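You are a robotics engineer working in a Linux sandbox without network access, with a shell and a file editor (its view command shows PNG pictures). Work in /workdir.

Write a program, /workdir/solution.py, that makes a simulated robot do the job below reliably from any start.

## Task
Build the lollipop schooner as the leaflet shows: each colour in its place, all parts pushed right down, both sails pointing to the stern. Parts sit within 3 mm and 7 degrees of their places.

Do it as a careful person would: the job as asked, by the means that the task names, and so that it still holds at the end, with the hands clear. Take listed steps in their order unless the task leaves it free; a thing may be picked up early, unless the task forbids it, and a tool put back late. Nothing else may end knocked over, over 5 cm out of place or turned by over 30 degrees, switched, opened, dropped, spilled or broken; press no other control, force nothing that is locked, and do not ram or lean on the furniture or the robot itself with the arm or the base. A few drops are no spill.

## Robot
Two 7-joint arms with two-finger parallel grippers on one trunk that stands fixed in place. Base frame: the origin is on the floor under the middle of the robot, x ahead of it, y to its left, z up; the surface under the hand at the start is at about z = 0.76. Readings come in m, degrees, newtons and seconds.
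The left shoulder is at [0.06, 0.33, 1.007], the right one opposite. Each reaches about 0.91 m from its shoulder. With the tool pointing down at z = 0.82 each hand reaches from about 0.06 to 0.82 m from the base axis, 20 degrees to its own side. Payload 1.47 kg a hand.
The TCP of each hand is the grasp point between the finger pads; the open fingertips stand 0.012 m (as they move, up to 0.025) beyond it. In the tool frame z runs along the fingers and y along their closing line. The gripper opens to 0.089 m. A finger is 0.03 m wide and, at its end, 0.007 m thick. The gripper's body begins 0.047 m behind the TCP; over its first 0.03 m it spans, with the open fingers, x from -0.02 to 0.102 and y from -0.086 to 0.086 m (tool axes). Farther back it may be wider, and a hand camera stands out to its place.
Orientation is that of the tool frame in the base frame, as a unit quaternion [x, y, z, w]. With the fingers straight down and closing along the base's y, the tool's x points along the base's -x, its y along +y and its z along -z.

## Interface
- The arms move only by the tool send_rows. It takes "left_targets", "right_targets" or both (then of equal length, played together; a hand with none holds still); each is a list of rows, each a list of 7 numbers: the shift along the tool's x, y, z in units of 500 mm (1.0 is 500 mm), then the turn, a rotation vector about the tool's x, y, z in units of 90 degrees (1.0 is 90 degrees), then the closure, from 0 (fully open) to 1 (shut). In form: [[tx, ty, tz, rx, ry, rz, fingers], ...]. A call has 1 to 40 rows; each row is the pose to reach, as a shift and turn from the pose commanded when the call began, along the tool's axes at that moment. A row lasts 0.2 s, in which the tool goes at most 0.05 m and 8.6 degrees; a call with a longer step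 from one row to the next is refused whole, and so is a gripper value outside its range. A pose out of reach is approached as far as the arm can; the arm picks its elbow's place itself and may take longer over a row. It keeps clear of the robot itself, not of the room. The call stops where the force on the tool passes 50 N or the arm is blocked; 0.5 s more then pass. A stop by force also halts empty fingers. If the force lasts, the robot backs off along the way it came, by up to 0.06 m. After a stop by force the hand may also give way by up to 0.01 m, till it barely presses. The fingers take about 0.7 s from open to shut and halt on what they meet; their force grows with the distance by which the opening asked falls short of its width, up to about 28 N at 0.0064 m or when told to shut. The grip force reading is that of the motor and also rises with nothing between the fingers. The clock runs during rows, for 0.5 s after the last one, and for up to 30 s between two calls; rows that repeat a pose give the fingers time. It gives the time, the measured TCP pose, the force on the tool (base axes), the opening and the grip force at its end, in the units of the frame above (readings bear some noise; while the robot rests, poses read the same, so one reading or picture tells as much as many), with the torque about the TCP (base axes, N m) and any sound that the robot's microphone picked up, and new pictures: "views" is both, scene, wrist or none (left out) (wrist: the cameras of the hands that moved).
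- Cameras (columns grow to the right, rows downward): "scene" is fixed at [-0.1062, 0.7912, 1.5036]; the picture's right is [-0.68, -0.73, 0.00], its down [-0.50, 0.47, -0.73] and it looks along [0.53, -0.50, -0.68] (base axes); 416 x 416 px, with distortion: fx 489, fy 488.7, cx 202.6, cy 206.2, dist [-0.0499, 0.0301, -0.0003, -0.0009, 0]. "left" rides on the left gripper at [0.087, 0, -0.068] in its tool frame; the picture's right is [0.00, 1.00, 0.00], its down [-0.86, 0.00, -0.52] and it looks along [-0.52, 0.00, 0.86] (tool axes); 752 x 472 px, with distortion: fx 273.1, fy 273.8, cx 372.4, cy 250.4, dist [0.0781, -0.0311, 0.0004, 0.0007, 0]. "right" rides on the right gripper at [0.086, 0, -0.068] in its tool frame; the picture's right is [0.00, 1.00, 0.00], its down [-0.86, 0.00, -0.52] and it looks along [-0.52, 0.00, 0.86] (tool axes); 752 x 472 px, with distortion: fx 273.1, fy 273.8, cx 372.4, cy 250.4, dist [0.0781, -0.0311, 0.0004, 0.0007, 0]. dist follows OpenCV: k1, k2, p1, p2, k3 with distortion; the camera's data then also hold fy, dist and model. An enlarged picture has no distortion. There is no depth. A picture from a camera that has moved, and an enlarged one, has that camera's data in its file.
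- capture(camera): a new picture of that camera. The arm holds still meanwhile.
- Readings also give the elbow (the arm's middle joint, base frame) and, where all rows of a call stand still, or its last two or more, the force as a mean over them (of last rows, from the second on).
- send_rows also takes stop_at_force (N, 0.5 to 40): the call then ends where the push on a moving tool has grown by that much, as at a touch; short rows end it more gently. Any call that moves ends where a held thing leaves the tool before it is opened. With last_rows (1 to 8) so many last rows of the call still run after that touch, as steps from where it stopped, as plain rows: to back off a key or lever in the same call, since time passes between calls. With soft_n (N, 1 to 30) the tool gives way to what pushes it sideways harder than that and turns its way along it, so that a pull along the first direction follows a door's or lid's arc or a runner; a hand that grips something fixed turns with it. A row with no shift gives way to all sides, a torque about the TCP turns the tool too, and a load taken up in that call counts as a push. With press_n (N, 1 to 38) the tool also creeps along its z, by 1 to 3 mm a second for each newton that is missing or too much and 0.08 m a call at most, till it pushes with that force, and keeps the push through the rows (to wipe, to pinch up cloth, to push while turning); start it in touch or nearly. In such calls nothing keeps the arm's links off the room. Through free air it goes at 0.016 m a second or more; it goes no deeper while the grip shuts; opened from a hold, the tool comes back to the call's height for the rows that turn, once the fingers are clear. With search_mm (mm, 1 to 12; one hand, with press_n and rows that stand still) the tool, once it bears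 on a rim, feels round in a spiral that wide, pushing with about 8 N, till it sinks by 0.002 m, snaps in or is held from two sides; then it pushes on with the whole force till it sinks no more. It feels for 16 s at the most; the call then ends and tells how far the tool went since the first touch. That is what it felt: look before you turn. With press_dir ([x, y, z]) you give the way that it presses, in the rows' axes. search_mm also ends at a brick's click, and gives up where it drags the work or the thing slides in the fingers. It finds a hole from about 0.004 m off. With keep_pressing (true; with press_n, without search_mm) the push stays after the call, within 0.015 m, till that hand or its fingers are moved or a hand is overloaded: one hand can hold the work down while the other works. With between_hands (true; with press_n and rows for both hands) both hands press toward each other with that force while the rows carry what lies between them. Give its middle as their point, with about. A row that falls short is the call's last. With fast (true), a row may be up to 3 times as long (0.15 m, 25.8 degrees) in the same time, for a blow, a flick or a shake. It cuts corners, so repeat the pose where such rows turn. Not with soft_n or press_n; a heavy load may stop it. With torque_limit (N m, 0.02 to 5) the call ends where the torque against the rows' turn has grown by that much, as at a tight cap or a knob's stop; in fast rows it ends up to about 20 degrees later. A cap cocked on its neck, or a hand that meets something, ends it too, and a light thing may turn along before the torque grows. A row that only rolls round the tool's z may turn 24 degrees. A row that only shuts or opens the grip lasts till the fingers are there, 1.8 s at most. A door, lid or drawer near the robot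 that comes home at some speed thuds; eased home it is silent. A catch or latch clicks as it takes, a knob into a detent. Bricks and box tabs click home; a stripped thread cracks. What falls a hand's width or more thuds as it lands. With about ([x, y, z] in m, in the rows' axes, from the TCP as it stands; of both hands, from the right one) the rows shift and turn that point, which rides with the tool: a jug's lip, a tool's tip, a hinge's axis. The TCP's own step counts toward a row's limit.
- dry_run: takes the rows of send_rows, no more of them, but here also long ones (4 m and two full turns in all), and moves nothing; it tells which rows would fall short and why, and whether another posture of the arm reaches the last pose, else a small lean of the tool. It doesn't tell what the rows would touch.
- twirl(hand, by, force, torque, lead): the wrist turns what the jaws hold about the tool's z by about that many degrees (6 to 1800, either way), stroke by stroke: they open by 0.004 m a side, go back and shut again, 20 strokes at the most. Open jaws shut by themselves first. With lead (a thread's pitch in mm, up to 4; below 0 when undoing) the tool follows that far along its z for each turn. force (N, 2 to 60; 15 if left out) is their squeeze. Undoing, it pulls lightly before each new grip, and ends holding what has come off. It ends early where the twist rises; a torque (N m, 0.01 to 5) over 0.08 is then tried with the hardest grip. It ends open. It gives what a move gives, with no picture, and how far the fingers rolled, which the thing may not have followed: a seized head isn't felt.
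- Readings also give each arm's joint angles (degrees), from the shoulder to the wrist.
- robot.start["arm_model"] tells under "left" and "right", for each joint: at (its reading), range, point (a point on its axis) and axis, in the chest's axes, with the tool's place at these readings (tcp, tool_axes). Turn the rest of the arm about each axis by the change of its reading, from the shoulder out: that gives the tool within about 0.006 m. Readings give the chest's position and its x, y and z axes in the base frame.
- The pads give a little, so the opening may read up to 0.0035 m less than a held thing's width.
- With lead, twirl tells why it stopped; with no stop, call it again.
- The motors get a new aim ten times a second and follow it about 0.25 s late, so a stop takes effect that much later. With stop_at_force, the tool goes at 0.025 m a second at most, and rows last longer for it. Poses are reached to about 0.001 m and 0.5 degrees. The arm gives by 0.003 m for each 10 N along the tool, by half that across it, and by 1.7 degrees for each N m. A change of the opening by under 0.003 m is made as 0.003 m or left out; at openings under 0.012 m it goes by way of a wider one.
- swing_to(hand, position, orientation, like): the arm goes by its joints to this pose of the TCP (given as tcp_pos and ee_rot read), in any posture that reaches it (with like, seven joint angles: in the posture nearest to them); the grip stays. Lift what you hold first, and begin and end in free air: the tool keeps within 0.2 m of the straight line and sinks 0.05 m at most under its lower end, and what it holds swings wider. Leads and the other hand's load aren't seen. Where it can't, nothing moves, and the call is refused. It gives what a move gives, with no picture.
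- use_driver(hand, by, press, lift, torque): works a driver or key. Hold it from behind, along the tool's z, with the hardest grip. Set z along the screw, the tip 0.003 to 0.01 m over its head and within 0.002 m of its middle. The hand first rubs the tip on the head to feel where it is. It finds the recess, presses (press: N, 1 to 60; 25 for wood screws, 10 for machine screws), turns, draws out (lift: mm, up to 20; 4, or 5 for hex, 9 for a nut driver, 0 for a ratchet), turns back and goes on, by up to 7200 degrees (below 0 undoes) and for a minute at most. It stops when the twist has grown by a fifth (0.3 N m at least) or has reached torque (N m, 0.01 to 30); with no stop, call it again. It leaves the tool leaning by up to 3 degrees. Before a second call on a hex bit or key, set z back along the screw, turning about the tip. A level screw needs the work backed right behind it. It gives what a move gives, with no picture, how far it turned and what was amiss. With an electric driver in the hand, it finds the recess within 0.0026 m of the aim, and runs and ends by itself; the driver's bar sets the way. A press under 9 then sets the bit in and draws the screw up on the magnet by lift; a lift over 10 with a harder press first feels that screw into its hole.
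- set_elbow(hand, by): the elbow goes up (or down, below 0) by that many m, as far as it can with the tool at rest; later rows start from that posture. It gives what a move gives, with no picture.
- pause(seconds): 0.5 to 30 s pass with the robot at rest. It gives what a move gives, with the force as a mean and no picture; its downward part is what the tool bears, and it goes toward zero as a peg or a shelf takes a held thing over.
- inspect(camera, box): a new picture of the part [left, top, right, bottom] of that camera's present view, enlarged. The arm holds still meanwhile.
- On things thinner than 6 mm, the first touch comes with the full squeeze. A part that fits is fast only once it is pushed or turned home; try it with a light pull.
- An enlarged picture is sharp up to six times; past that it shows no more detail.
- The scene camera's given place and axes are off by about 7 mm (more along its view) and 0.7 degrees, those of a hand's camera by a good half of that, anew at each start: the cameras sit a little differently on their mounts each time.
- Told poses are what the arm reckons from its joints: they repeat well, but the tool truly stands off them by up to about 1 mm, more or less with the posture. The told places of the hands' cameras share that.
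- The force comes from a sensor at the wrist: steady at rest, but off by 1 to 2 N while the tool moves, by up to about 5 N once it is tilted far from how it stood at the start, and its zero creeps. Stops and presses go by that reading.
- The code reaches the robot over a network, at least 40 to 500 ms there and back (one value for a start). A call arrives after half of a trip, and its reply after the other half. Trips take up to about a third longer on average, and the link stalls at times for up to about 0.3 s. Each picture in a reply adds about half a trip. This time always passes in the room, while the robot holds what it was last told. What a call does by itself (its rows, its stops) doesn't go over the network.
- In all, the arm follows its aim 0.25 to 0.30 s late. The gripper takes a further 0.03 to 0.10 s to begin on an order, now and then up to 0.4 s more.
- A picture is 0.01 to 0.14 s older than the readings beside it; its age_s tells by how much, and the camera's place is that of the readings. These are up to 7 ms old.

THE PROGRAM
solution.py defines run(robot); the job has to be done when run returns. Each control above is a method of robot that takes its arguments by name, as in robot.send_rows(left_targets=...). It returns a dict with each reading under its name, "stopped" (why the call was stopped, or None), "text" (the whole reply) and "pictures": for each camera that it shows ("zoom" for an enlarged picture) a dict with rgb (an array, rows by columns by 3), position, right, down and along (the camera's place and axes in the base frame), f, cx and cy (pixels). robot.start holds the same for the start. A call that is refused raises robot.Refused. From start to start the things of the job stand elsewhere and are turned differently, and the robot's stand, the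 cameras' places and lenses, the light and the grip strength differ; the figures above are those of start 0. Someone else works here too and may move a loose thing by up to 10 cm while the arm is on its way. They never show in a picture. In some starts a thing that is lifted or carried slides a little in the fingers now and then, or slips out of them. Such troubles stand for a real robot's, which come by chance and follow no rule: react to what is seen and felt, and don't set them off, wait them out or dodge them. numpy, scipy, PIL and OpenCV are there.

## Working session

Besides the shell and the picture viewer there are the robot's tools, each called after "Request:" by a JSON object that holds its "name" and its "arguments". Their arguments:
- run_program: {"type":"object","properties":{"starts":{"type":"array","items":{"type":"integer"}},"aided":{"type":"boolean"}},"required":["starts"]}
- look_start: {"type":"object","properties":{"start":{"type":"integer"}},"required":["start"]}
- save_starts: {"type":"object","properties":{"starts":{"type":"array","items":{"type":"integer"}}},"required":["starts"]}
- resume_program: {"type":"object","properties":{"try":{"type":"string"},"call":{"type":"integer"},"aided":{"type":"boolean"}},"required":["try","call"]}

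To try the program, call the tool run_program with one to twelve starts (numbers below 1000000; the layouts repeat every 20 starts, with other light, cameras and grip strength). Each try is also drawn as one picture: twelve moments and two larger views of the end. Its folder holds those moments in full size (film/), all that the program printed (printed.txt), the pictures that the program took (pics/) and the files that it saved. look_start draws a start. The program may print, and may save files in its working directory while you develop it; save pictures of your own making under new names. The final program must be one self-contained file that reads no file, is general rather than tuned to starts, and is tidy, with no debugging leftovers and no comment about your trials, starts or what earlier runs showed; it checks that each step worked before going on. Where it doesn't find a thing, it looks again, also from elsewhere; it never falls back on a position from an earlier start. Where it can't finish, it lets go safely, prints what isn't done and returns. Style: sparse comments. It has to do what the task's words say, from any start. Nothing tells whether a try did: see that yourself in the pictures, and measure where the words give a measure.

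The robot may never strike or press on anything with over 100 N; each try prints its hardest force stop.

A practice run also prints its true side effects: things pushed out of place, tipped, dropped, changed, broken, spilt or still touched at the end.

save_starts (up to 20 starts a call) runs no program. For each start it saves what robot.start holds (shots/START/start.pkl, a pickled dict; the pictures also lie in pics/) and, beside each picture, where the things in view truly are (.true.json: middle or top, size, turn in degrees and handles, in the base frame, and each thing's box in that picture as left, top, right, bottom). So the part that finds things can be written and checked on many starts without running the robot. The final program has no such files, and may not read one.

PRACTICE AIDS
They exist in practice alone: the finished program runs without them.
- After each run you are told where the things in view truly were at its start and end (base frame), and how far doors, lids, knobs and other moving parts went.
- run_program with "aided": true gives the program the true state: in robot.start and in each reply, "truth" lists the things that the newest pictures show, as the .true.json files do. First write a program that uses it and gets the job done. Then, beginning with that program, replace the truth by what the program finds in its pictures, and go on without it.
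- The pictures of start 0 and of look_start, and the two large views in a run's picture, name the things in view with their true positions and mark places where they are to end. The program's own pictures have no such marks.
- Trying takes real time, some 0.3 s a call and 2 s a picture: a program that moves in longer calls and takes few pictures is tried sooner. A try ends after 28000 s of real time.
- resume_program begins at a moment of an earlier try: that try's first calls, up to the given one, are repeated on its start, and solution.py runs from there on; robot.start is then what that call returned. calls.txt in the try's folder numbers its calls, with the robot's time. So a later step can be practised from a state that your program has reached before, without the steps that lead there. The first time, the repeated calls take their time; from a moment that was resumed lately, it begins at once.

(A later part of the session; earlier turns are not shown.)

```bash
cd /workdir; cat src/c_shapes.py src/d_vision.py
```

```text
# ---------------------------------------------------------------- shapes (millimetres)

ANY, RED, TEAL, YELLOW, BLUE, WHITE, BROWN, WOOD, NAVY, DARK, CLOTH = range(11)


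def bounds(points):
    middle = (points.min(0) + points.max(0)) / 2
    return middle, points.max(0) - middle, norm(points - middle, axis=1).max()


def outside(points, solid):
    """Distance from the solid's bounding box."""
    excess = np.maximum(np.abs(points - solid.middle) - solid.half, 0)
    return np.sqrt(np.einsum('ij,ij->i', excess, excess))


class Piece:
    """A convex solid of one colour. The edges of a rough piece are not used for fitting."""

    def __init__(self, points, colour, rough=False):
        points = np.array(points, float) * MM
        self.hull = hull = ConvexHull(points)
        self.colour, self.rough = colour, rough
        self.corners = points[hull.vertices]
        self.planes = np.unique(hull.equations.round(7), axis=0)
        self.middle, self.half, self.radius = bounds(self.corners)

    def depth(self, points):
        return (points @ self.planes[:, :3].T + self.planes[:, 3]).max(1)

    def edges(self, spacing):
        """Rows of point, tangent and the normals of the two faces that meet there."""
        hull, rows = self.hull, []
        for i, (face, neighbours) in enumerate(zip(hull.simplices, hull.neighbors)):
            for k, j in enumerate(neighbours):
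                n0, n1 = hull.equations[i, :3], hull.equations[j, :3]
                if i < j and n0 @ n1 < 0.99999:
                    a, b = hull.points[np.delete(face, k)]
                    n = int(norm(b - a) / spacing) + 1
                    t = (np.arange(n)[:, None] + 0.5) / n
                    rows.append(np.hstack([a + t * (b - a), np.tile(np.r_[unit(b - a), n0, n1], (n, 1))]))
        return np.vstack(rows)

    def skin(self, spacing, rng):
        """Rows of point and normal, about `spacing` apart."""
        tri = self.hull.points[self.hull.simplices]
        area = np.cumsum(norm(np.cross(tri[:, 1] - tri[:, 0], tri[:, 2] - tri[:, 0]), axis=1) / 2)
        k = np.searchsorted(area, np.arange(rng.random() * spacing ** 2, area[-1], spacing ** 2))
        return np.hstack([(rng.dirichlet([1, 1, 1], len(k))[..., None] * tri[k]).sum(1), self.hull.equations[k, :3]])


def thin_out(points, cell):
    return np.unique(np.floor(points / cell).astype(int), axis=0, return_index=True)[1]


class Shape:
    def __init__(self, pieces, grain=2.0, round_=False):
        self.pieces, self.grain, self.round = pieces, grain * MM, round_
        self.corners = np.vstack([p.corners for p in pieces])
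        self.middle, self.half, self.radius = bounds(self.corners)

    def edges(self):
        return np.vstack([p.edges(min(self.grain, 4 * MM) / 2) for p in self.pieces if not p.rough])

    def skin(self):
        """Rows of point, normal and colour on the outer surface."""
        rng, rows = np.random.default_rng(0), []
        for piece in self.pieces:
            s = piece.skin(self.grain, rng)
            for other in self.pieces:
                if other is not piece and len(s):
                    s = s[other.depth(s[:, :3] + 2e-5 * s[:, 3:]) > 0]
            rows.append(np.column_stack([s, np.full(len(s), piece.colour)]))
        return np.vstack(rows)

    def cloud(self):
        spacing = max(2.5 * MM, self.grain / 3)
        points = np.vstack([self.corners] + [p.edges(spacing)[:, :3] for p in self.pieces])
        return points[thin_out(points, spacing)]

    def distance(self, points, limit):
        """A lower bound, between 0 and `limit`, of each point's distance."""
        flat = points.reshape(-1, 3)
        result = np.full(len(flat), float(limit))
        near = np.flatnonzero(outside(flat, self) < limit)
        flat = flat[near]
        for piece in self.pieces if len(near) else []:
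            d = outside(flat, piece)
            k = np.flatnonzero(d < limit)
            if len(k):
                result[near[k]] = np.minimum(result[near[k]], np.maximum(d[k], piece.depth(flat[k])))
        return result.reshape(points.shape[:-1])

    def cast(self, origin, rays, far, colour):
        """Shortens the rays (`far`) that hit this shape and notes the colour; returns which they are."""
        def passing(index, middle, radius):
            along = rays[index] @ (middle - origin)
            return index[(np.sum((middle - origin) ** 2) - along ** 2 < radius ** 2) & (along - radius < far[index])]

        hits = np.zeros(len(rays), bool)
        near = passing(np.arange(len(rays)), self.middle, self.radius)
        for piece in self.pieces if len(near) else []:
            k = passing(near, piece.middle, piece.radius)
            if len(k):
                slope = rays[k] @ piece.planes[:, :3].T + 1e-12
                t = -(piece.planes[:, :3] @ origin + piece.planes[:, 3]) / slope
                enter, leave = np.where(slope < 0, t, -9).max(1), np.where(slope > 0, t, 9).min(1)
                ok = (enter < leave) & (enter > 0.005) & (enter < far[k])
                far[k[ok]], colour[k[ok]], hits[k[ok]] = enter[ok], piece.colour, True
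        return hits


def box(xs, ys, zs):
    return list(itertools.product(xs, ys, zs))


def lathe(profile, x=0, y=0, sides=24):
    a = np.arange(sides) * 2 * np.pi / sides
    grow = 2 / (1 + np.cos(np.pi / sides))
    return [(x + grow * r * np.cos(t), y + grow * r * np.sin(t), z) for r, z in profile for t in a]


def rod(r, z0, z1, x=0, y=0, sides=24):
    return lathe([(r, z0), (r, z1)], x, y, sides)


def plate(outline, half):
    return [(x, y, z) for x, z in outline for y in (-half, half)]


def bevelled(xs, ys, zs, r):
    inner = [(a + r, b - r) for a, b in (xs, ys, zs)]
    return box(xs, inner[1], inner[2]) + box(inner[0], ys, inner[2]) + box(inner[0], inner[1], zs)


def hole(r, x, y, z):
    return Piece(rod(r, z - 0.3, z + 0.04, x, y, 20), DARK)


# The hull's frame: origin on the deck at the main mast's hole, x to the bow.
DECK = 50
HOLES = [(-110, 0, 3.9), (0, 0, 4.9), (102, 0, 4.9), (22, 33, 2.4), (22, -33, 2.4), (70, 33, 2.4), (70, -33, 2.4)]


def hull_shape():
    outline = [(-124, 34), (-86, 44), (-26, 50), (34, 50), (84, 45), (124, 32.5), (174, 2)]

    def ring(z, k=1.0, j=1.0):
        return [(25 + j * (x - 25), s * k * y, z) for x, y in outline for s in (-1, 1)]

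    pieces = [Piece(ring(0) + ring(-2.5), WOOD), Piece(ring(-2.5) + ring(-29, 0.97, 0.99), NAVY, True),
              Piece(ring(-29, 0.97, 0.99) + ring(-DECK, 0.72, 0.88), RED, True)]
    pieces += [Piece(rod(4, 0, 9, x), WOOD, True) for x in (-72, -46)]
    return Shape(pieces + [hole(r, x, y, 0) for x, y, r in HOLES], 7)


def rudder_shape():
    return Shape([Piece(bevelled((-25, 13), (-7, 7), (0, 16), 1), RED),
                  Piece(plate([(-17, 0.5), (-25, 0.5), (-41, -22), (-41, -38), (-17, -38)], 3), RED),
                  Piece(lathe([(3.5, 0.5), (3.5, -17), (2, -18.5)]), WOOD)])


def cabin_shape():
    pieces = [Piece(box((-24, 24), (-18, 18), (0, 22)), WHITE), Piece(bevelled((-27, 27), (-21, 21), (22, 26), 0.5), BROWN),
              Piece(lathe([(7.5, 26), (7.5, 33.5), (6, 35)]), BROWN)]
    for x in (-14, 0, 14):
        pieces.append(Piece([(x + a, z, 11 + b) for a, b, z in rod(4.5, -18.2, 18.2, sides=16)], NAVY))
    return Shape(pieces, 3)


def buoy_shape():
    pieces, tube = [], np.radians(np.arange(0, 360, 22.5))
    for k in range(20):
        points = [(14 + 6.05 * np.cos(t)) * level(18 * j) + Z * (6 + 6.05 * np.sin(t)) for t in tube for j in (k, k + 1)]
        pieces.append(Piece(points, RED if k % 5 < 2 else WHITE))
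    return Shape(pieces)


def mast_shape():
    return Shape([Piece(lathe([(3, -18), (4.5, -16), (4.5, 0)]), WOOD, True), Piece(rod(8, 0, 47), BROWN),
                  Piece(lathe([(5, 47), (5, 153), (3.5, 155)]), BROWN),
                  Piece(lathe([(2.5, 155), (2.5, 168), (1, 170)]), YELLOW)], 3, True)


def lollipop_shape(colour):
    def zone(a, b, n):
        return lathe([(13.03 * np.cos(t), 13.03 * np.sin(t)) for t in np.radians(np.linspace(a, b, n))])

    return Shape([Piece(zone(19, 88, 7), colour), Piece(zone(-19, 19, 4), WHITE), Piece(zone(-88, -19, 7), colour),
                  Piece(lathe([(2, -12), (2, -64), (1.2, -65)], sides=16), WHITE)], round_=True)


def sail_shape(foot, colour, stripe):
    def strip(z0, z1):
        rear = np.interp([z0, z1], [6, 98], [-foot, -13])
        return [(-8.5, z0), (-8.5, z1), (rear[0], z0), (rear[1], z1)]

    pieces = [Piece(rod(9, 0, 50), colour), Piece(rod(5.5, -0.04, 50.04), ANY),
              Piece(plate(strip(6, 98) + strip(0, 6), 1.5), colour)]
    return Shape(pieces + [Piece(plate(strip(z, z + 9), 1.7), stripe) for z in (16.5, 36.5, 56.5)], 3.5)


def pennant_shape(colour):
    return Shape([Piece(lathe([(7, 0), (7, 19), (5, 21)]), colour),
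                  Piece(plate([(-6.5, 2), (-6.5, 19), (-40, 11), (-40, 10)], 1), colour)], 1.5)


def board_shape(fittings):
    return Shape([Piece(box((-120, 120), (-135, 135), (-9, 0)), WOOD)] + fittings, 9)


def lollipop_board():
    pieces = [Piece(box((60, 92), (-112, 112), (0, 22)), WOOD), Piece(box((-68, -28), (-122, -82), (0, 42)), WOOD)]
    return board_shape(pieces + [hole(2.4, 76, y, 22) for y in (-90, -30, 30, 90)] + [hole(3.9, -48, -102, 42)])


def rigging_board():
    pieces = [Piece(box((-88, -52), (-78, 42), (0, 22)), WOOD)]
    pieces += [Piece(rod(5, 0, 36, x, -100, 12), WOOD, True) for x in (10, 75)]
    return board_shape(pieces + [Piece(rod(2.5, 0, 15, x, 62, 12), WOOD, True) for x in (10, 75)])


def tip_reach(width):
    """How far the fingertips stand beyond the TCP."""
    return (np.sqrt(55 ** 2 - (width / MM / 2 - 8.9) ** 2) - 30) * MM


@functools.lru_cache(256)
def hand_shape(width):
    w, tip = width / MM / 2, tip_reach(width) / MM
    rough = [box((-23, 23), (-49, 49), (-46,)) + box((-39, 39), (-53, 53), (-150,)),
             lathe([(44, -150), (54, -180), (50, -250)], sides=8), box((-57, -30), (-19, 19), (-122, -77)),
             box((70, 112), (-17, 17), (-100, -60)), box((30, 40), (-10, 10), (-135, -105)) + box((80, 95), (-10, 10), (-98, -80))]
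    pieces = [Piece(points, ANY, True) for points in rough]
    for s in (-1, 1):
        pieces += [Piece(box((-16, 16), (s * (w + 2), s * (w + 7)), (tip - 42, tip)), DARK),
                   Piece(box((-15, 15), (s * w, s * (w + 2)), (tip - 41, tip - 1)), DARK),
                   Piece(box((-9, 9), (s * (w + 7), s * (w + 14)), (tip - 42, tip - 12)), DARK, True),
                   Piece(box((-16, 16), (s * (w + 2), s * (w + 19)), (tip - 40,))
                         + box((-16, 16), (s * (10 + w / 2), s * (w + 48)), (-50, -72)), DARK, True)]
    return Shape(pieces, 3)


@functools.cache
def ball_shape(radius):
    profile = [(radius / MM * np.cos(t), radius / MM * np.sin(t)) for t in np.radians([-80, -40, 0, 40, 80])]
    return Shape([Piece(lathe(profile, sides=8), ANY, True)], 40)


SHAPES = {
    'hull': hull_shape(), 'lollipop board': lollipop_board(), 'rigging board': rigging_board(),
    'rudder': rudder_shape(), 'cabin': cabin_shape(), 'lifebuoy': buoy_shape(), 'mast': mast_shape(),
    'red lollipop': lollipop_shape(RED), 'teal lollipop': lollipop_shape(TEAL),
    'white sail': sail_shape(92, WHITE, NAVY), 'red sail': sail_shape(72, RED, WHITE),
    'blue pennant': pennant_shape(BLUE), 'yellow pennant': pennant_shape(YELLOW)}


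class Thing:
    def __init__(self, kind, T, shape=None):
        self.kind, self.T, self.shape = kind, T, shape or SHAPES[kind]

    @property
    def middle(self):
        return apply(self.T, self.shape.middle)

    def distance(self, points, limit):
        return self.shape.distance(apply(inv(self.T), points), limit)


def clearance(shape, poses, things, limit=0.02):
    """For each pose of the shape, how near it comes to the things."""
    best, middles = np.full(len(poses), limit), apply(poses, [shape.middle])[:, 0]
    for thing in things:
        k = np.flatnonzero((norm(middles - thing.middle, axis=1) < shape.radius + thing.shape.radius + limit) & (best > 0))
        if len(k):
            D = inv(thing.T) @ poses[k]
            best[k] = np.minimum.reduce([best[k], thing.shape.distance(apply(D, shape.corners), limit).min(1),
                                         shape.distance(apply(inv(D), thing.shape.cloud), limit).min(1)])
    return best


# ---------------------------------------------------------------- pictures

# Colour, then mean and spread of log(R/G), log(B/G) and log(brightest channel).
PALETTE = [
    (RED, 1.35, -0.2, 5.1, 0.3, 0.2, 0.5), (RED, 0.9, -0.15, 5.4, 0.2, 0.12, 0.2),
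    (BROWN, 0.62, -0.6, 4.9, 0.14, 0.25, 0.45), (BROWN, 0.42, -0.6, 5.45, 0.08, 0.3, 0.12),
    (WOOD, 0.25, -0.55, 5.2, 0.1, 0.15, 0.35), (WOOD, 0.07, -0.5, 5.55, 0.07, 0.17, 0.05),
    (YELLOW, 0.22, -1.6, 5.3, 0.15, 0.4, 0.35), (TEAL, -1.05, 0.03, 5.1, 0.4, 0.1, 0.4),
    (BLUE, -0.85, 0.38, 5.25, 0.25, 0.12, 0.3), (CLOTH, -1.55, 0.68, 4.9, 0.35, 0.17, 0.35),
    (WHITE, 0.04, -0.08, 5.35, 0.08, 0.13, 0.3), (NAVY, -0.05, 0.7, 4.5, 0.2, 0.3, 0.6),
    (DARK, 0.1, -0.1, 3.6, 0.25, 0.25, 0.55)]


def colour_features(rgb):
    c = np.log(rgb + 8.0)
    return np.stack([c[..., 0] - c[..., 1], c[..., 2] - c[..., 1], c.max(-1)], -1)


def colour_table():
    """For each RGB cell, how likely each colour is."""
    features = colour_features(np.indices((64, 64, 64)).reshape(3, -1).T * 4 + 2)
    table = np.full((len(features), CLOTH + 1), 1e-6, np.float32)
    table[:, ANY] = 0.01
    for colour, *numbers in PALETTE:
        mean, spread = np.reshape(numbers, (2, 3))
        table[:, colour] += (1 + (((features - mean) / spread) ** 2).sum(1) / 12) ** -7.5 / spread.prod() / 16
    return table / table.sum(1, keepdims=True)


COLOURS = colour_table()


def colour_cell(rgb):
    c = np.clip(rgb, 0, 255).astype(np.int32) >> 2
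    return (c[..., 0] << 12) + (c[..., 1] << 6) + c[..., 2]


def camera_pose(picture):
    axes = np.column_stack([picture['right'], picture['down'], picture['along']])
    return pose(picture['position'], Rotation.from_matrix(axes).as_matrix())


def sample(image, uv):
    shape = uv.shape[:-1]
    uv = np.resize(uv.astype(np.float32), (int(np.prod(shape)) // 1000 + 1, 1000, 2))
    values = cv2.remap(image, uv, None, cv2.INTER_LINEAR, borderMode=cv2.BORDER_REPLICATE)
    return values.reshape(-1, *image.shape[2:])[:int(np.prod(shape))].reshape(shape + image.shape[2:])


class Camera:
    def __init__(self, picture, T, hands=()):
        self.T, self.hands = T, list(hands)
        self.f = np.array([picture['f'], picture.get('fy', picture['f'])])
        self.centre = np.array([picture['cx'], picture['cy']])
        self.dist = np.array(picture.get('dist', np.zeros(5)), float)
        self.size = np.array(np.shape(picture['rgb'])[1::-1])

    @property
    def eye(self):
        return self.T[:3, 3]

    def project(self, points):
        """Pixels of world points, and their depths."""
        v = (points - self.eye) @ self.T[:3, :3]
        p = np.clip(v[..., :2] / np.maximum(v[..., 2:], 1e-3), -1.9, 1.9)
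        if self.dist.any():
            k1, k2, p1, p2, k3 = self.dist
            x, y = p[..., 0], p[..., 1]
            r = np.minimum(x * x + y * y, 3)
            g = 1 + r * (k1 + r * (k2 + r * k3))
            p = np.stack([x * g + 2 * p1 * x * y + p2 * (r + 2 * x * x), y * g + 2 * p2 * x * y + p1 * (r + 2 * y * y)], -1)
        return p * self.f + self.centre, v[..., 2]

    def rays(self, uv):
        p = (np.reshape(uv, (-1, 2)) - self.centre) / self.f
        if self.dist.any():
            p = cv2.undistortPoints(p[:, None], np.eye(3), self.dist)[:, 0]
        return unit(np.column_stack([p, np.ones(len(p))])) @ self.T[:3, :3].T

    def on_level(self, uv, z):
        rays = self.rays(uv)
        return self.eye + rays * ((z - self.eye[2]) / np.minimum(rays[:, 2], -1e-3))[:, None]

    def inside(self, uv, margin=2):
        return ((uv > margin) & (uv < self.size - 1 - margin)).all(-1)

    def cast(self, rays, things):
        """Distance, colour and index of the thing that each ray meets."""
        far, colour, which = np.full(len(rays), 9.0), np.zeros(len(rays), int), np.full(len(rays), -1)
        for i, thing in enumerate(list(things) + self.hands):
            which[thing.shape.cast(apply(inv(thing.T), self.eye), rays @ thing.T[:3, :3], far, colour)] = i
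        return far, colour, which

    def sees(self, points, things):
        """The share of the points that are in the picture and not hidden."""
        uv, depth = self.project(points)
        far = self.cast(unit(points - self.eye), things)[0]
        return np.mean(self.inside(uv, 25) & (depth > 0.04) & (far > norm(points - self.eye, axis=1) - 2 * MM))


class View(Camera):
    def __init__(self, picture, T, hands=(), arm=None):
        super().__init__(picture, T, hands)
        self.arm = arm
        self.rgb = cv2.GaussianBlur(np.asarray(picture['rgb'], np.float32), (0, 0), 0.6)


def outline(thing, view, scene, count=260):
    """The thing's visible colour edges: points in its frame, picture normals and the colours either side."""
    E = thing.shape.edges
    to_eye = unit(apply(inv(thing.T), view.eye) - E[:, :3])
    a, b = (E[:, 6:9] * to_eye).sum(1), (E[:, 9:] * to_eye).sum(1)
    E = E[np.maximum(a, b) > 0]
    a, b = a[np.maximum(a, b) > 0], b[np.maximum(a, b) > 0]
    E = E[(a * b < 0) | ((E[:, 6:9] * E[:, 9:]).sum(1) < 0.6)]
    points = apply(thing.T, E[:, :3])
    uv, depth = view.project(points)
    along = view.project(points + 1e-4 * E[:, 3:6] @ thing.T[:3, :3].T)[0] - uv
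    ok = view.inside(uv, 4) & (depth > 0.02)
    if not ok.any():
        return np.zeros((0, 3)), np.zeros((0, 2)), np.zeros((0, 2), int)
    E, points, uv, normal = E[ok], points[ok], uv[ok], unit(along[ok])[:, ::-1] * [1, -1]
    k = thin_out(uv, 2.0)
    E, points, uv, normal = E[k], points[k], uv[k], normal[k]
    reach = norm(points - view.eye, axis=1)
    things = [thing] + [t for t in scene if t is not thing]
    offsets = np.array([-1.6, -0.4, 0.4, 1.6])[:, None, None]
    far, colour, which = (v.reshape(4, -1) for v in view.cast(view.rays(uv + offsets * normal), things))
    own = (which == 0) & (np.abs(far - reach) < 0.004)
    hidden = (which > 0) & (far < reach - 0.001)
    ok = ((own[1] | own[2]) & ~hidden.any(0) & (colour[1] != colour[2])
          & (colour[0] == colour[1]) & (colour[2] == colour[3]))
    k = np.flatnonzero(ok)
    k = k[np.unique(np.linspace(0, len(k) - 1, min(count, len(k))).astype(int))]
    return E[k, :3], normal[k], colour[1:3, k].T


def edge_candidates(view, uv, normal, colours, reach):
    """For each search line, the offsets (px) and merits of the three likeliest edges."""
    s = np.arange(-reach - 3, reach + 4)
    line = uv[:, None] + s[None, :, None] * normal[:, None]
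    side = normal[:, None, ::-1] * [1, -1]
    rgb = (sample(view.rgb, line) + sample(view.rgb, line + side) + sample(view.rgb, line - side)) / 3
    slope = norm(rgb[:, 2:] - rgb[:, :-2], axis=2)
    before, here, after = slope[:, 1:-3], slope[:, 2:-2], slope[:, 3:-1]
    offset = s[3:-3] + np.clip(0.5 * (after - before) / np.maximum(2 * here - before - after, 1e-3), -0.5, 0.5)
    cells = colour_cell(rgb)
    A, B = (COLOURS[cells, colours[:, k, None]] * (colours[:, k, None] != ANY) for k in (0, 1))

    def match(mine, theirs, known, a, b):
        mine, theirs = np.maximum(mine[:, a], mine[:, b]), np.minimum(theirs[:, a], theirs[:, b])
        return 0.1 + 0.9 * np.maximum(mine, (1 - theirs) * np.where(known, 0.35, 1)[:, None])

    merit = match(A, B, colours[:, 0] != ANY, np.s_[:-6], np.s_[1:-5]) * match(B, A, colours[:, 1] != ANY, np.s_[6:], np.s_[5:-1])
    contrast = here / (rgb[:, 3:-3].max(2) + 40)
    merit *= (here >= before) * (here > after) * contrast ** 2 / (contrast ** 2 + 0.1 ** 2) * view.inside(line[:, 3:-3])
    best = np.argsort(-merit, axis=1)[:, :3]
    return np.take_along_axis(offset, best, 1), np.take_along_axis(merit, best, 1)


def spread(shift, degrees, axes=None):
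    """Information matrix of a pose that is known to `shift` mm and `degrees`, along and about the axes."""
    sigma = np.r_[np.broadcast_to(shift, 3) * MM, np.radians(np.broadcast_to(degrees, 3))]
    R = np.kron(np.eye(2), np.eye(3) if axes is None else axes[:3, :3])
    return R @ np.diag(sigma ** -2.0) @ R.T


def fit(priors, views, scene, ranges=(4, 2, 1)):
    """Moves the things (keys of `priors`) till their edges meet those in the views.

    All views but the first may shift a little as well. Sets each thing's support and covariance.
    """
    things = list(priors)
    movers = things + list(views[1:])
    prior = block_diag(*priors.values(), *[spread(0.6, 0.06)] * (len(views) - 1))
    scene = things + [t for t in scene if t not in priors]
    total = np.zeros(len(prior))
    for span in ranges:
        rows = []
        for v, view in enumerate(views):
            for i, thing in enumerate(things):
                points, normal, colours = outline(thing, view, scene)
                if len(points) < 6:
                    continue
                points = apply(thing.T, points)
                uv, depth = view.project(points)
                g = np.stack([((view.project(points + 1e-4 * e)[0] - uv) * normal).sum(1) / 1e-4 for e in np.eye(3)], 1)
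                J = np.zeros((len(points), len(prior)))
                J[:, 6 * i:6 * i + 6] = np.hstack([g, np.cross(points - thing.middle, g)])
                if v:
                    k = 6 * (len(things) + v - 1)
                    J[:, k:k + 6] = -np.hstack([g, np.cross(points - view.eye, g)])
                reach = int(np.clip(span * MM * view.f[0] / np.median(depth), 3, 45))
                offsets, merits = edge_candidates(view, uv, normal, colours, reach)
                rows.append((J, offsets, merits, np.full(len(J), reach), np.full(len(J), i)))
        if not rows:
            rows = [(np.zeros((1, len(prior))), np.zeros((1, 3)), np.zeros((1, 3)), np.ones(1), np.full(1, -1))]
        J, offsets, merits, reach, owner = (np.concatenate(c) for c in zip(*rows))
        step = np.zeros(len(prior))
        for share in (0.6, 0.6, 0.45, 0.3, 0.3, 0.2, 0.15, 0.1):
            sigma = np.maximum(share * reach, 0.9)
            w = merits * np.exp(-0.5 * ((offsets - (J @ step)[:, None]) / sigma[:, None]) ** 2)
            held = w.sum(1) / (w.sum(1) + 0.12)
            aim = (w * offsets).sum(1) / (w.sum(1) + 1e-9)
            weight = held / (2.0 * np.sqrt(sigma)) ** 2
            H = J.T @ (J * weight[:, None]) + prior
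            step = np.linalg.solve(H, J.T @ (weight * aim) - prior @ total)
        total += step
        for k, mover in enumerate(movers):
            centre = mover.middle if k < len(things) else mover.eye
            mover.T = about(centre, twist(step[6 * k:6 * k + 6])) @ mover.T
    covariance = inv(H)
    for i, thing in enumerate(things):
        thing.lines = int((owner == i).sum())
        thing.support = held[owner == i].sum() / max(thing.lines, 1)
        thing.covariance = covariance[6 * i:6 * i + 6, 6 * i:6 * i + 6]
```

```bash
cd /workdir; cat src/e_room.py src/f_arm.py src/dev_collect.py
```

```text
# ---------------------------------------------------------------- the room

CELL, CORNER, GRID = 0.004, np.array([0.1, -0.75]), np.array([225, 450])


class Room:
    """The table, the things of the job and the clutter around them."""

    def __init__(self):
        self.table, self.front = 0.76, 0.0
        self.things = []
        self.inside = np.full(GRID, 0.15)

    def ground(self, points):
        """Distance from the table and from the clutter, which is taken to rise steeply from where it begins."""
        cell = np.clip(((points[..., :2] - CORNER) / CELL).astype(int), 0, GRID - 1)
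        inside, height = self.inside[cell[..., 0], cell[..., 1]], points[..., 2] - self.table
        top = 0.28 + 4 * np.maximum(inside - 0.15, 0)
        return np.minimum(height, np.maximum((height - 0.02 - 2.5 * inside) / 2.7, height - top))

    def clearance(self, shape, poses, things, limit=0.02):
        best = np.clip(self.ground(apply(poses, shape.corners)).min(1), 0, limit)
        k = np.flatnonzero(best > 0)
        best[k] = np.minimum(best[k], clearance(shape, poses[k], things, limit))
        return best

    def find(self, kind):
        return [t for t in self.things if t.kind == kind]


# ---------------------------------------------------------------- arms

SPAN = 0.0888
LINK_RADII = np.array([0.085, 0.08, 0.08, 0.09, 0.065, 0.06, 0.06, 0.06, 0.07, 0.055])
MARGIN = 0.012


class Arm:
    def __init__(self, robot, side, room):
        self.robot, self.side, self.room = robot, side, room
        start = robot.start
        self.chain = Chain(start['arm_model'][side], pose(start['chest position'], np.transpose(start['chest axes'])))
        self.other = self.load = self.grip = None
        self.read(start)
        self.closure = float(np.clip(1 - self.width / SPAN, 0, 1))
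        self.lens = start['pictures'][side]
        self.told_mount = self.mount = inv(self.T) @ camera_pose(self.lens)
        self.rng = np.random.default_rng(0)

    def read(self, reply, expected=None):
        told = pose(reply[self.side + '_tcp_pos'], Rotation.from_quat(reply[self.side + '_ee_rot']).as_matrix())
        as_expected = expected is not None and np.less(gap(told, expected), (1.5 * MM, 0.4)).all()
        self.T = expected if as_expected else told
        self.q = np.radians(reply[self.side + '_joint angles'])
        self.width = reply[self.side + '_gripper_width']
        self.force = np.array(reply[self.side + '_ft_force'])
        self.carry()

    def carry(self):
        if self.load:
            self.load.T = self.T @ self.grip

    def hold(self, thing):
        self.load, self.grip = thing, thing and inv(self.T) @ thing.T

    # -------- what is in the way

    def links(self, points, axes):
        """Centres of the balls that cover the arm."""
        shoulder, upper, wrist = points[:, 1], points[:, 2], points[:, 5]
        forearm = [wrist - d * axes[:, 4] for d in (0.32, 0.24, 0.16, 0.08)]
        return np.stack([shoulder, (shoulder + upper) / 2, upper, points[:, 3], *forearm, wrist, points[:, 6]], 1)

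    def hand(self, T=None, width=None):
        width = self.width if width is None else width
        return Thing('hand', self.T if T is None else T, hand_shape(round(max(width, 0), 4)))

    def body(self, q=None, width=None):
        T, points, axes = self.chain.forward(self.q if q is None else q)
        balls = [Thing('arm', pose(c), ball_shape(r)) for c, r in zip(self.links(points, axes)[0], LINK_RADII)]
        return balls + [self.hand(None if q is None else T[0], width)]

    def link_clearance(self, q, things):
        centres = self.links(*self.chain.forward(q)[1:])[:, 2:]
        gaps = [self.room.ground(centres)] + [t.distance(centres, 0.12) for t in things]
        return (np.min(gaps, 0) - LINK_RADII[2:]).min(1)

    def obstacles(self):
        return [t for t in self.room.things if t is not self.load] + self.other.body()

    def clearance(self, q, things):
        T = self.chain.forward(q)[0]
        gaps = [self.room.clearance(self.hand().shape, T, things), self.link_clearance(q, things)]
        if self.load:
            gaps.append(self.room.clearance(self.load.shape, T @ self.grip, things))
        return np.min(gaps, 0)

    def posture(self, T, things, through=(), near=None):
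        """A posture at T from which the poses `through` can be reached in straight lines, and its cost."""
        Q, cost = self.chain.postures(T)
        if near is not None:
            cost = cost + ((Q - near) ** 2) @ [0.12, 0.1, 0.12, 0.1, 0.12, 0.1, 0.03]
        order = np.argsort(cost)[:24:2]
        if len(order):
            Q, cost = Q[order], cost[order]
            room = self.link_clearance(Q, things)
            for target in through:
                ends, ok = self.chain.track(np.tile(target, (len(Q), 1, 1)), Q)
                cost = cost + np.where(ok, np.maximum(0, self.chain.strain(ends) - self.chain.strain(Q)), np.inf)
                room = np.minimum(room, self.link_clearance(ends, things))
            cost = np.where(room > MARGIN + 3 * MM, cost, np.inf)
            if np.isfinite(cost.min()):
                return Q[cost.argmin()], cost.min()
        return None, np.inf

    def passable(self, a, b, things, over_table):
        T = self.chain.forward(np.linspace(a, b, 9))[0]
        if over_table and T[:, 0, 3].min() < min(self.room.front + 0.04, T[0, 0, 3] - 0.01, T[-1, 0, 3] - 0.01):
            return False
        length = norm(np.diff(apply(T, [[0, 0, 0.12], [0.11, 0, -0.08], [0, 0, -0.25]]), axis=0), axis=2).max(1).sum()
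        share = np.linspace(0, 1, int(length / 0.015) + 2)
        gaps = self.clearance(a + share[:, None] * (b - a), things)
        need = np.minimum(0.8 * gaps[0] + 0.15 * share * length, 0.8 * gaps[-1] + 0.15 * (1 - share) * length)
        return (gaps >= np.minimum(MARGIN, need)).all()

    def route(self, goal):
        things = self.obstacles()
        ends = np.array([self.q, (self.q + goal) / 2, goal])
        poses = self.chain.forward(ends)[0]
        for trial in range(50):
            over_table = bool(self.load) and trial < 25
            vias = []
            if trial % 25:
                size = 0.05 + 0.008 * (trial % 25)
                lifts = size * (Z + 0.3 * self.rng.normal(size=(3, 3)))
                lifts[1, :2] += self.rng.uniform(0, 1) * ((poses[0, :2, 3] + poses[2, :2, 3]) / 2 - poses[1, :2, 3])
                vias = self.chain.track(np.array([shifted(T, d) for T, d in zip(poses, lifts)]), ends)[0]
                vias = list(vias[[[1], [0, 2], [0, 1, 2]][trial % 3]])
                if not np.isfinite(self.chain.strain(np.array(vias))).all() or self.clearance(vias, things).min() < MARGIN:
                    continue
            path = [self.q] + vias + [goal]
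            if all(self.passable(a, b, things, over_table) for a, b in zip(path, path[1:])):
                return path[1:]
        return None

    # -------- moves

    def rows(self, poses, **options):
        """Sends the poses as rows; returns why the call was stopped, if it was."""
        steps = [inv(self.T) @ T for T in poses]
        rows = [[*(D[:3, 3] / 0.5).tolist(), *(rotvec(D[:3, :3]) * 2 / np.pi).tolist(), self.closure] for D in steps]
        reply = self.robot.send_rows(**{self.side + '_targets': rows}, **options)
        self.read(reply, None if reply['stopped'] or 'press_n' in options else poses[-1])
        return reply['stopped']

    def line(self, T, step=0.02, **options):
        shift, degrees = gap(self.T, T)
        count = int(max(shift / step, degrees / 6)) + 1
        poses = [blend(self.T, T, k / count) for k in range(1, count + 1)] + [T]
        for k in range(0, len(poses), 40):
            stopped = self.rows(poses[k:k + 40], **options)
            if stopped:
                return stopped
        return None

    def open(self, width):
        self.closure = float(np.clip(1 - width / SPAN, 0, 1))
        self.rows([self.T])

    def swing(self, q, splits=0):
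        """Goes straight through joint space, in pieces that the robot will not take a detour for."""
        poses = self.chain.forward(np.linspace(self.q, q, 15))[0]
        T, track = poses[-1], poses[:, :3, 3]
        plain = (np.abs(q - self.q).max() < (1.0 if self.load else 2.2)
                 and track[:, 2].min() > min(track[0, 2], track[-1, 2]) - 0.035
                 and norm(track - np.linspace(track[0], track[-1], 15), axis=1).max() < 0.15)
        if plain:
            try:
                reply = self.robot.swing_to(hand=self.side, position=T[:3, 3].tolist(), like=np.degrees(q).tolist(),
                                            orientation=Rotation.from_matrix(T[:3, :3]).as_quat().tolist())
            except self.robot.Refused:
                splits += 1
            else:
                self.read(reply)
                if reply['stopped']:
                    raise Trouble(f'the {self.side} arm was stopped on its way')
                return
        if splits > 3:
            raise Trouble(f'the {self.side} arm found no way')
        self.swing((self.q + q) / 2, splits)
        self.swing(q, splits)

    def travel(self, q):
        path = None
        if self.clearance([q], self.other.body())[0] >= MARGIN:
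            path = self.route(q)
        if path is None:
            self.other.park()
            path = self.route(q)
        if path is None:
            raise Trouble(f'no clear way for the {self.side} arm')
        for via in path:
            self.swing(via)

    def park(self):
        sign = np.sign(self.chain.shoulder[1])
        places = [frame([0.36, sign * y, self.room.table + 0.36], -Z, level(a)) for y in (0.62, 0.5) for a in range(0, 360, 60)]
        options = [self.posture(T, self.obstacles(), near=self.q) for T in places]
        for q, cost in sorted((o for o in options if o[0] is not None), key=lambda o: o[1])[:3]:
            path = self.route(q)
            if path is not None:
                for via in path:
                    self.swing(via)
                return
        raise Trouble(f'the {self.side} arm cannot get out of the way')

    # -------- pictures

    def camera(self, T=None):
        T = self.T if T is None else T
        return Camera(self.lens, T @ self.mount, [self.hand(T)] + self.other.body())

    def picture(self, points=None):
        """The whole view, or the part of it that holds the points."""
        if points is None:
            picture = self.robot.capture(camera=self.side)['pictures'][self.side]
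        else:
            camera = self.camera()
            uv = np.clip(camera.project(points)[0], 0, camera.size)
            half = camera.size / 2 * np.clip(((np.ptp(uv, axis=0) + 12) / camera.size).max(), 1 / 6, 1)
            middle = np.clip((uv.min(0) + uv.max(0)) / 2, half, camera.size - half)
            window = np.r_[middle - half, middle + half].astype(int).tolist()
            picture = self.robot.inspect(camera=self.side, box=window)['pictures']['zoom']
        self.T = camera_pose(picture) @ inv(self.told_mount)
        self.carry()
        return View(picture, self.T @ self.mount, [self.hand()] + self.other.body(), self)

    def look_at(self, points, distances, penalty, hiders=None):
        """Brings the camera to where it sees the points; `penalty` rates directions from them to the camera."""
        target, things = points.mean(0), self.obstacles()
        hiders = self.room.things if hiders is None else hiders

        def hidden(T):
            return 8 * (1 - self.camera(T).sees(points, hiders))

        options = []
        for rise, bearing in itertools.product((20, 32, 45, 58, 72), range(0, 360, 24)):
            way = level(bearing, rise)
            cost = penalty(way)
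            for roll, aim in itertools.product(range(0, 360, 45), (-4, 18)) if cost < 6 else []:
                C = frame(target, -way, -Z) @ turn(Z, roll) @ turn(X, -aim)
                for k, distance in enumerate(distances):
                    T = shifted(C, way * distance) @ inv(self.mount)
                    stretch = norm(T[:3, 3] - 0.25 * T[:3, 2] - self.chain.shoulder)
                    lean = (angle(T[:3, 2], -Z) / 60) ** 2
                    if 0.25 < stretch < 0.66 and lean < 2:
                        options.append((cost + 0.4 * k + lean + 2 * norm(T[:3, 3] - self.T[:3, 3]), T))
        options.sort(key=lambda o: o[0])
        away = self.camera().eye - target
        best, lowest = None, np.inf
        if 0.8 * min(distances) < norm(away) < 1.1 * max(distances):
            lowest = penalty(unit(away)) + hidden(self.T)
        shape = self.hand().shape
        for k in range(0, len(options), 60):
            batch = [o for o in options[k:k + 60] if o[0] < lowest]
            if not batch:
                break
            for (cost, T), room in zip(batch, self.room.clearance(shape, np.array([T for _, T in batch]), things, 0.03)):
                if room > 0.025 and cost < lowest and (cost := cost + hidden(T)) < lowest:
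                    q, strain = self.posture(T, things, near=self.q)
                    if cost + 0.5 * strain < lowest:
                        best, lowest = q, cost + 0.5 * strain
            if k >= 240 and lowest < 8:
                break
        if best is not None:
            self.travel(best)
        return lowest


import pickle, time
LOG=[]
def shot(arm,name,points=None):
    robot=arm.robot; got={}
    class Spy:
        def __getattr__(s,k):
            def f(**kw):
                r=getattr(robot,k)(**kw); got.update(r); return r
            return f
    arm.robot=Spy(); v=arm.picture(points); arm.robot=robot
    LOG.append(dict(name=name,side=arm.side,pic=list(got['pictures'].values())[0],T=arm.T,mount=arm.told_mount,w=arm.width,q=arm.q,oq=arm.other.q,ow=arm.other.width,truth=got.get('truth')))
    return got.get('truth')
def run(robot):
    t0=time.time()
    room=Room(); L,R=Arm(robot,'left',room),Arm(robot,'right',room); L.other,R.other=R,L
    seen=list(robot.start['truth'])
    for a in (L,R): a.line(shifted(a.T,Z*(room.table+0.38-a.T[2,3])),0.045)
    for a,y in ((L,0.42),(R,-0.08)):
        a.travel(a.posture(frame([0.37,y,room.table+0.42],level(180,-75),Y),a.obstacles(),near=a.q)[0])
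    for a in (L,R): seen+=shot(a,'over')
    T={}
    for t in seen:
        if not any(u['name']==t['name'] and norm(np.subtract(u['centre'],t['centre']))<0.005 for u in T.get(t['name'],[])): T.setdefault(t['name'],[]).append(t)
    T.setdefault('schooner leaflet',[dict(centre=[max(T[k][0]['centre'][0] for k in ('lollipop board','rigging board'))+0.265,0.2,0.893])])
    h=T['boat hull'][0]; hull=Thing('hull',pose(h['centre'][:2]+[0.81])@turn(Z,h['yaw'])@pose([-0.025,0,0])); room.things.append(hull)
    B={}
    for k in ('lollipop board','rigging board'):
        b=T[k][0]; B[k]=Thing(k,pose(b['centre'][:2]+[0.769])@turn(Z,b['yaw']+90)); room.things.append(B[k])
        room.things.append(Thing('x',B[k].T,Shape([Piece(box((-140,140),(-150,150),(0,100 if k[0]=='l' else 195)),ANY)],30)))
    foot=T['schooner leaflet'][0]['centre'][0]-0.0965
    room.inside=np.minimum((CORNER[0]+CELL*np.arange(GRID[0])-foot)[:,None]*np.ones(GRID[1]),0.3)
    hid=[t for t in room.things if t.kind!='x']
    for a,k in ((R,'lollipop board'),(L,'rigging board')):
        pts=apply(B[k].T,np.array(box((-110,110),(-125,125),(45,)))*MM)
        for i,(bearing,rise) in enumerate([(180,58),(72,58),(288,58),(0,72)]):
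            c=a.look_at(pts,(0.29,0.34,0.4),lambda w:(angle(w,level(bearing,rise))/20)**2,hid); shot(a,f'{k[:3]}{i}'); print(k,i,round(c,1),a.T[:3,3].round(2),end='; ')
        pts=apply(hull.T,np.array(box((-124,174),(-50,50),(0,)))*MM)
        for i,(bearing,rise) in enumerate([(240 if a is R else 120,50),(180,72)]):
            c=a.look_at(pts,(0.27,0.33,0.4),lambda w:(angle(w,level(bearing,rise))/20)**2,hid); shot(a,f'hull{i}',pts); print('hull',i,round(c,1),end='; ')
        for w in (0.03,0.07):
            a.open(w); shot(a,f'fing{w}',apply(a.T,np.array(box((-16,16),(-w*500-14,w*500+14),(-15,26)))*MM))
        if a is R:
            c=np.array(T['schooner leaflet'][0]['centre']); shot(a,'leaf',c+np.array(box((-0.09,0.0),(-0.21,0.07),(-0.12,-0.03))))
            a.park()
    pickle.dump(dict(log=LOG,truth=T,start={k:v for k,v in robot.start.items() if k!='pictures'}),open('log.pkl','wb'))
    print('real',round(time.time()-t0),'cpu',round(time.process_time()))
```

```bash
cd /workdir; cat src/tools.py src/sheet.py src/lg.py src/mock.py src/meas.py; ls runs; ls runs/016_start25 runs/016_start25/pics | head -60
```

```text
from scipy.optimize import least_squares
import pickle,sys,glob,json,time,os
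sys.path.insert(0,'/workdir/src')
from sheet import *
for f in sorted(glob.glob('/workdir/src/[a-y]_*.py')): exec(compile(open(f).read(),f,'exec'))
np.set_printoptions(precision=2,suppress=True,linewidth=200)
def overlay(view,things,scene=None,zoom=1,count=2000,crop=None):
    im=np.clip(view.rgb,0,255).astype('uint8'); im=cv2.resize(im,None,fx=zoom,fy=zoom,interpolation=cv2.INTER_CUBIC) if zoom!=1 else im.copy()
    U=[]
    for t in things:
        P,n,c=outline(t,view,scene if scene is not None else things,count)
        if not len(P): continue
        uv=(view.project(apply(t.T,P))[0]+0.5)*zoom-0.5; U.append(uv)
        for u in np.round(uv).astype(int): im[max(u[1]-(zoom>2),0):u[1]+1,max(u[0]-(zoom>2),0):u[0]+1]=(0,255,0)
    if crop and U:
        U=np.vstack(U); c=(U.min(0)+U.max(0))/2; return cv2.getRectSubPix(im,crop,(float(round(c[0]))+.5,float(round(c[1]))+.5))
    return im
def wire(im,view,thing,zoom=1,col=(255,0,255)):
    for p in thing.shape.pieces:
        E=p.edges(0.002); E=E[(E[:,6:9]*E[:,9:]).sum(1)<0.6]
        uv=(view.project(apply(thing.T,E[:,:3]))[0]+0.5)*zoom-0.5
        for u in np.round(uv).astype(int):
            if 0<=u[0]<im.shape[1] and 0<=u[1]<im.shape[0]: im[u[1],u[0]]=col
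    return im
NAMES={'boat hull':'hull','red rudder':'rudder','white cabin':'cabin','small lifebuoy':'lifebuoy'}
MOUNT0=frame([0.0864,0,-0.0682],[-0.517,0,0.856],[-0.856,0,-0.517])
import cv2, numpy as np
def sheet(ims, cols, path, scale=1.0, labels=None):
    ims=[cv2.resize(i,None,fx=scale,fy=scale,interpolation=cv2.INTER_AREA) if scale!=1 else i.copy() for i in ims]
    h=max(i.shape[0] for i in ims); w=max(i.shape[1] for i in ims)
    W=np.zeros((h*((len(ims)+cols-1)//cols),w*cols,3),np.uint8)
    for k,i in enumerate(ims):
        if i.ndim==2: i=np.dstack([i]*3)
        i=np.ascontiguousarray(i)
        if labels: cv2.putText(i,str(labels[k]),(3,14),0,0.5,(0,0,0),3);cv2.putText(i,str(labels[k]),(3,14),0,0.5,(0,255,0),1)
        W[h*(k//cols):h*(k//cols)+i.shape[0],w*(k%cols):w*(k%cols)+i.shape[1]]=i
    cv2.imwrite(path,W[...,::-1],[cv2.IMWRITE_JPEG_QUALITY,92,cv2.IMWRITE_JPEG_SAMPLING_FACTOR,cv2.IMWRITE_JPEG_SAMPLING_FACTOR_444])
import sys,pickle
sys.path.insert(0,'/workdir/src')
from sheet import *
L=pickle.load(open(sys.argv[1]+'/log.pkl','rb'))
if isinstance(L,dict): L=L['log']
if len(sys.argv)>4: L=[l for l in L if any(l['name'].startswith(p) for p in sys.argv[4:])]
sheet([l['pic']['rgb'] for l in L],int(sys.argv[2]),'/workdir/v/a.jpg',float(sys.argv[3]),[l['name'] for l in L])
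class Mock:
    class Refused(Exception): pass
    def __init__(s,n):
        s.start=S=pickle.load(open(f'/workdir/shots/{n}/start.pkl','rb')); S['truth']=[]
        for c in ('scene','left','right'): S['truth']+=json.load(open(f'/workdir/shots/{n}/pics/000_{c}.true.json'))['things']
        s.ch={k:Chain(S['arm_model'][k],pose(S['chest position'],np.array(S['chest axes']).T)) for k in ('left','right')}
        s.q={k:np.radians(S[k+'_joint angles']) for k in s.ch}; s.w={k:0.0888 for k in s.ch}; s.t=0; s.n=0; s.pics=0
    def T(s,k): return s.ch[k].forward(s.q[k])[0][0]
    def reply(s):
        r=dict(stopped=None,text='',time=s.t); s.n+=1
        for k in s.ch:
            T=s.T(k); r.update({k+'_tcp_pos':T[:3,3],k+'_ee_rot':Rotation.from_matrix(T[:3,:3]).as_quat(),k+'_joint angles':np.degrees(s.q[k]),k+'_gripper_width':s.w[k],k+'_ft_force':[0,0,0]})
        return r
    def swing_to(s,hand,position,orientation,like): s.t+=0.8+np.abs(np.radians(like)-s.q[hand]).max(); s.q[hand]=np.radians(like); return s.reply()
    def send_rows(s,left_targets=None,right_targets=None,**kw):
        k,rows=('left',left_targets) if left_targets else ('right',right_targets); T0=s.T(k); assert len(rows)<=40
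        for r in rows[len(rows)%3::3]+rows[-1:]:
            s.q[k]=s.ch[k].track((T0@twist(np.r_[np.array(r[:3])*0.5,np.array(r[3:6])*np.pi/2]))[None],s.q[k][None])[0][0]
        s.w[k]=0.0888*(1-r[6]); s.t+=0.5+0.2*len(rows); return s.reply()
    def capture(s,camera):
        p=dict(s.start['pictures'][camera]); C=s.T(camera)@MOUNT0; s.pics+=1
        p.update(position=C[:3,3],right=C[:3,0],down=C[:3,1],along=C[:3,2]); return dict(pictures={camera:p,'zoom':p},truth=s.start['truth'])
    def inspect(s,camera,box): return s.capture(camera)
import pickle,sys
from scipy.optimize import least_squares
sys.path.insert(0,'/workdir/src')
from sheet import *
exec(open('/workdir/src/a_math.py').read())
np.set_printoptions(precision=2,suppress=True,linewidth=200)
def camT(p):
    return pose(p['position'],Rotation.from_matrix(np.column_stack([p['right'],p['down'],p['along']])).as_matrix())
def KD(p):
    return np.array([[p['f'],0,p['cx']],[0,p.get('fy',p['f']),p['cy']],[0,0,1.]]),np.array(p.get('dist',np.zeros(5)),float)
def proj(p,pts,d=np.zeros(6)):
    K,D=KD(p); v=apply(inv(camT(p)@twist(d)),np.atleast_2d(pts))
    return cv2.projectPoints(v,np.zeros(3),np.zeros(3),K,D)[0][:,0]
def ray(p,uv,d=np.zeros(6)):
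    K,D=KD(p); n=cv2.undistortPoints(np.array(uv,float).reshape(-1,1,2),K,D)[:,0]
    C=camT(p)@twist(d); return C[:3,3],unit(np.c_[n,np.ones(len(n))]@C[:3,:3].T)
def onplane(p,uv,pt,n,d=np.zeros(6)):
    o,r=ray(p,uv,d); return o+r*((np.array(pt)-o)@n/(r@n))[:,None]
def ortho(p,T,x0,x1,y0,y1,res,d=np.zeros(6),grid=10):
    xs=np.arange(x0,x1,res); ys=np.arange(y1,y0,-res); gx,gy=np.meshgrid(xs,ys)
    uv=proj(p,apply(T,np.c_[gx.ravel(),gy.ravel(),0*gx.ravel()]*MM),d).reshape(gx.shape+(2,)).astype('float32')
    im=cv2.remap(p['rgb'],uv[...,0],uv[...,1],cv2.INTER_CUBIC)
    ov=im.copy()
    for x in range(int(np.ceil(x0/grid))*grid,int(x1),grid):
        u=int(round((x-x0)/res)); cv2.line(ov,(u,0),(u,9999),(0,255,0),1); cv2.putText(im,str(x),(u+1,10),0,0.35,(255,0,255));cv2.putText(ov,str(x),(u+1,10),0,0.35,(255,0,255))
    for y in range(int(np.ceil(y0/grid))*grid,int(y1),grid):
        v=int(round((y1-y)/res)); cv2.line(ov,(0,v),(9999,v),(0,255,0),1); cv2.putText(im,str(y),(0,v-1),0,0.35,(255,0,255));cv2.putText(ov,str(y),(0,v-1),0,0.35,(255,0,255))
    return cv2.addWeighted(im,0.7,ov,0.3,0)
L={l['name']:l for l in pickle.load(open('/workdir/runs/004_start0/log.pkl','rb'))}
002_start0
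003_start0
004_start0
006_start6
007_start0
008_start0
009_start0
010_start0
011_start0
012_start0
013_start0
014_start0
015_start20
015_start21
016_start20
016_start25
runs/016_start25:
calls.txt
film
film.png
log.pkl
pics
printed.txt
solution.py

runs/016_start25/pics:
000_left.json
000_left.png
000_right.json
000_right.png
000_scene.json
000_scene.png
006_left.json
006_left.png
007_right.json
007_right.png
009_right.json
009_right.png
012_right.json
012_right.png
014_right.json
014_right.png
017_right.json
017_right.png
021_zoom.json
021_zoom.png
023_zoom.json
023_zoom.png
025_zoom.json
025_zoom.png
028_zoom.json
028_zoom.png
029_zoom.json
029_zoom.png
034_left.json
034_left.png
038_left.json
038_left.png
041_left.json
041_left.png
043_left.json
043_left.png
047_zoom.json
047_zoom.png
050_zoom.json
050_zoom.png
052_zoom.json
052_zoom.png
054_zoom.json
054_zoom.png
```

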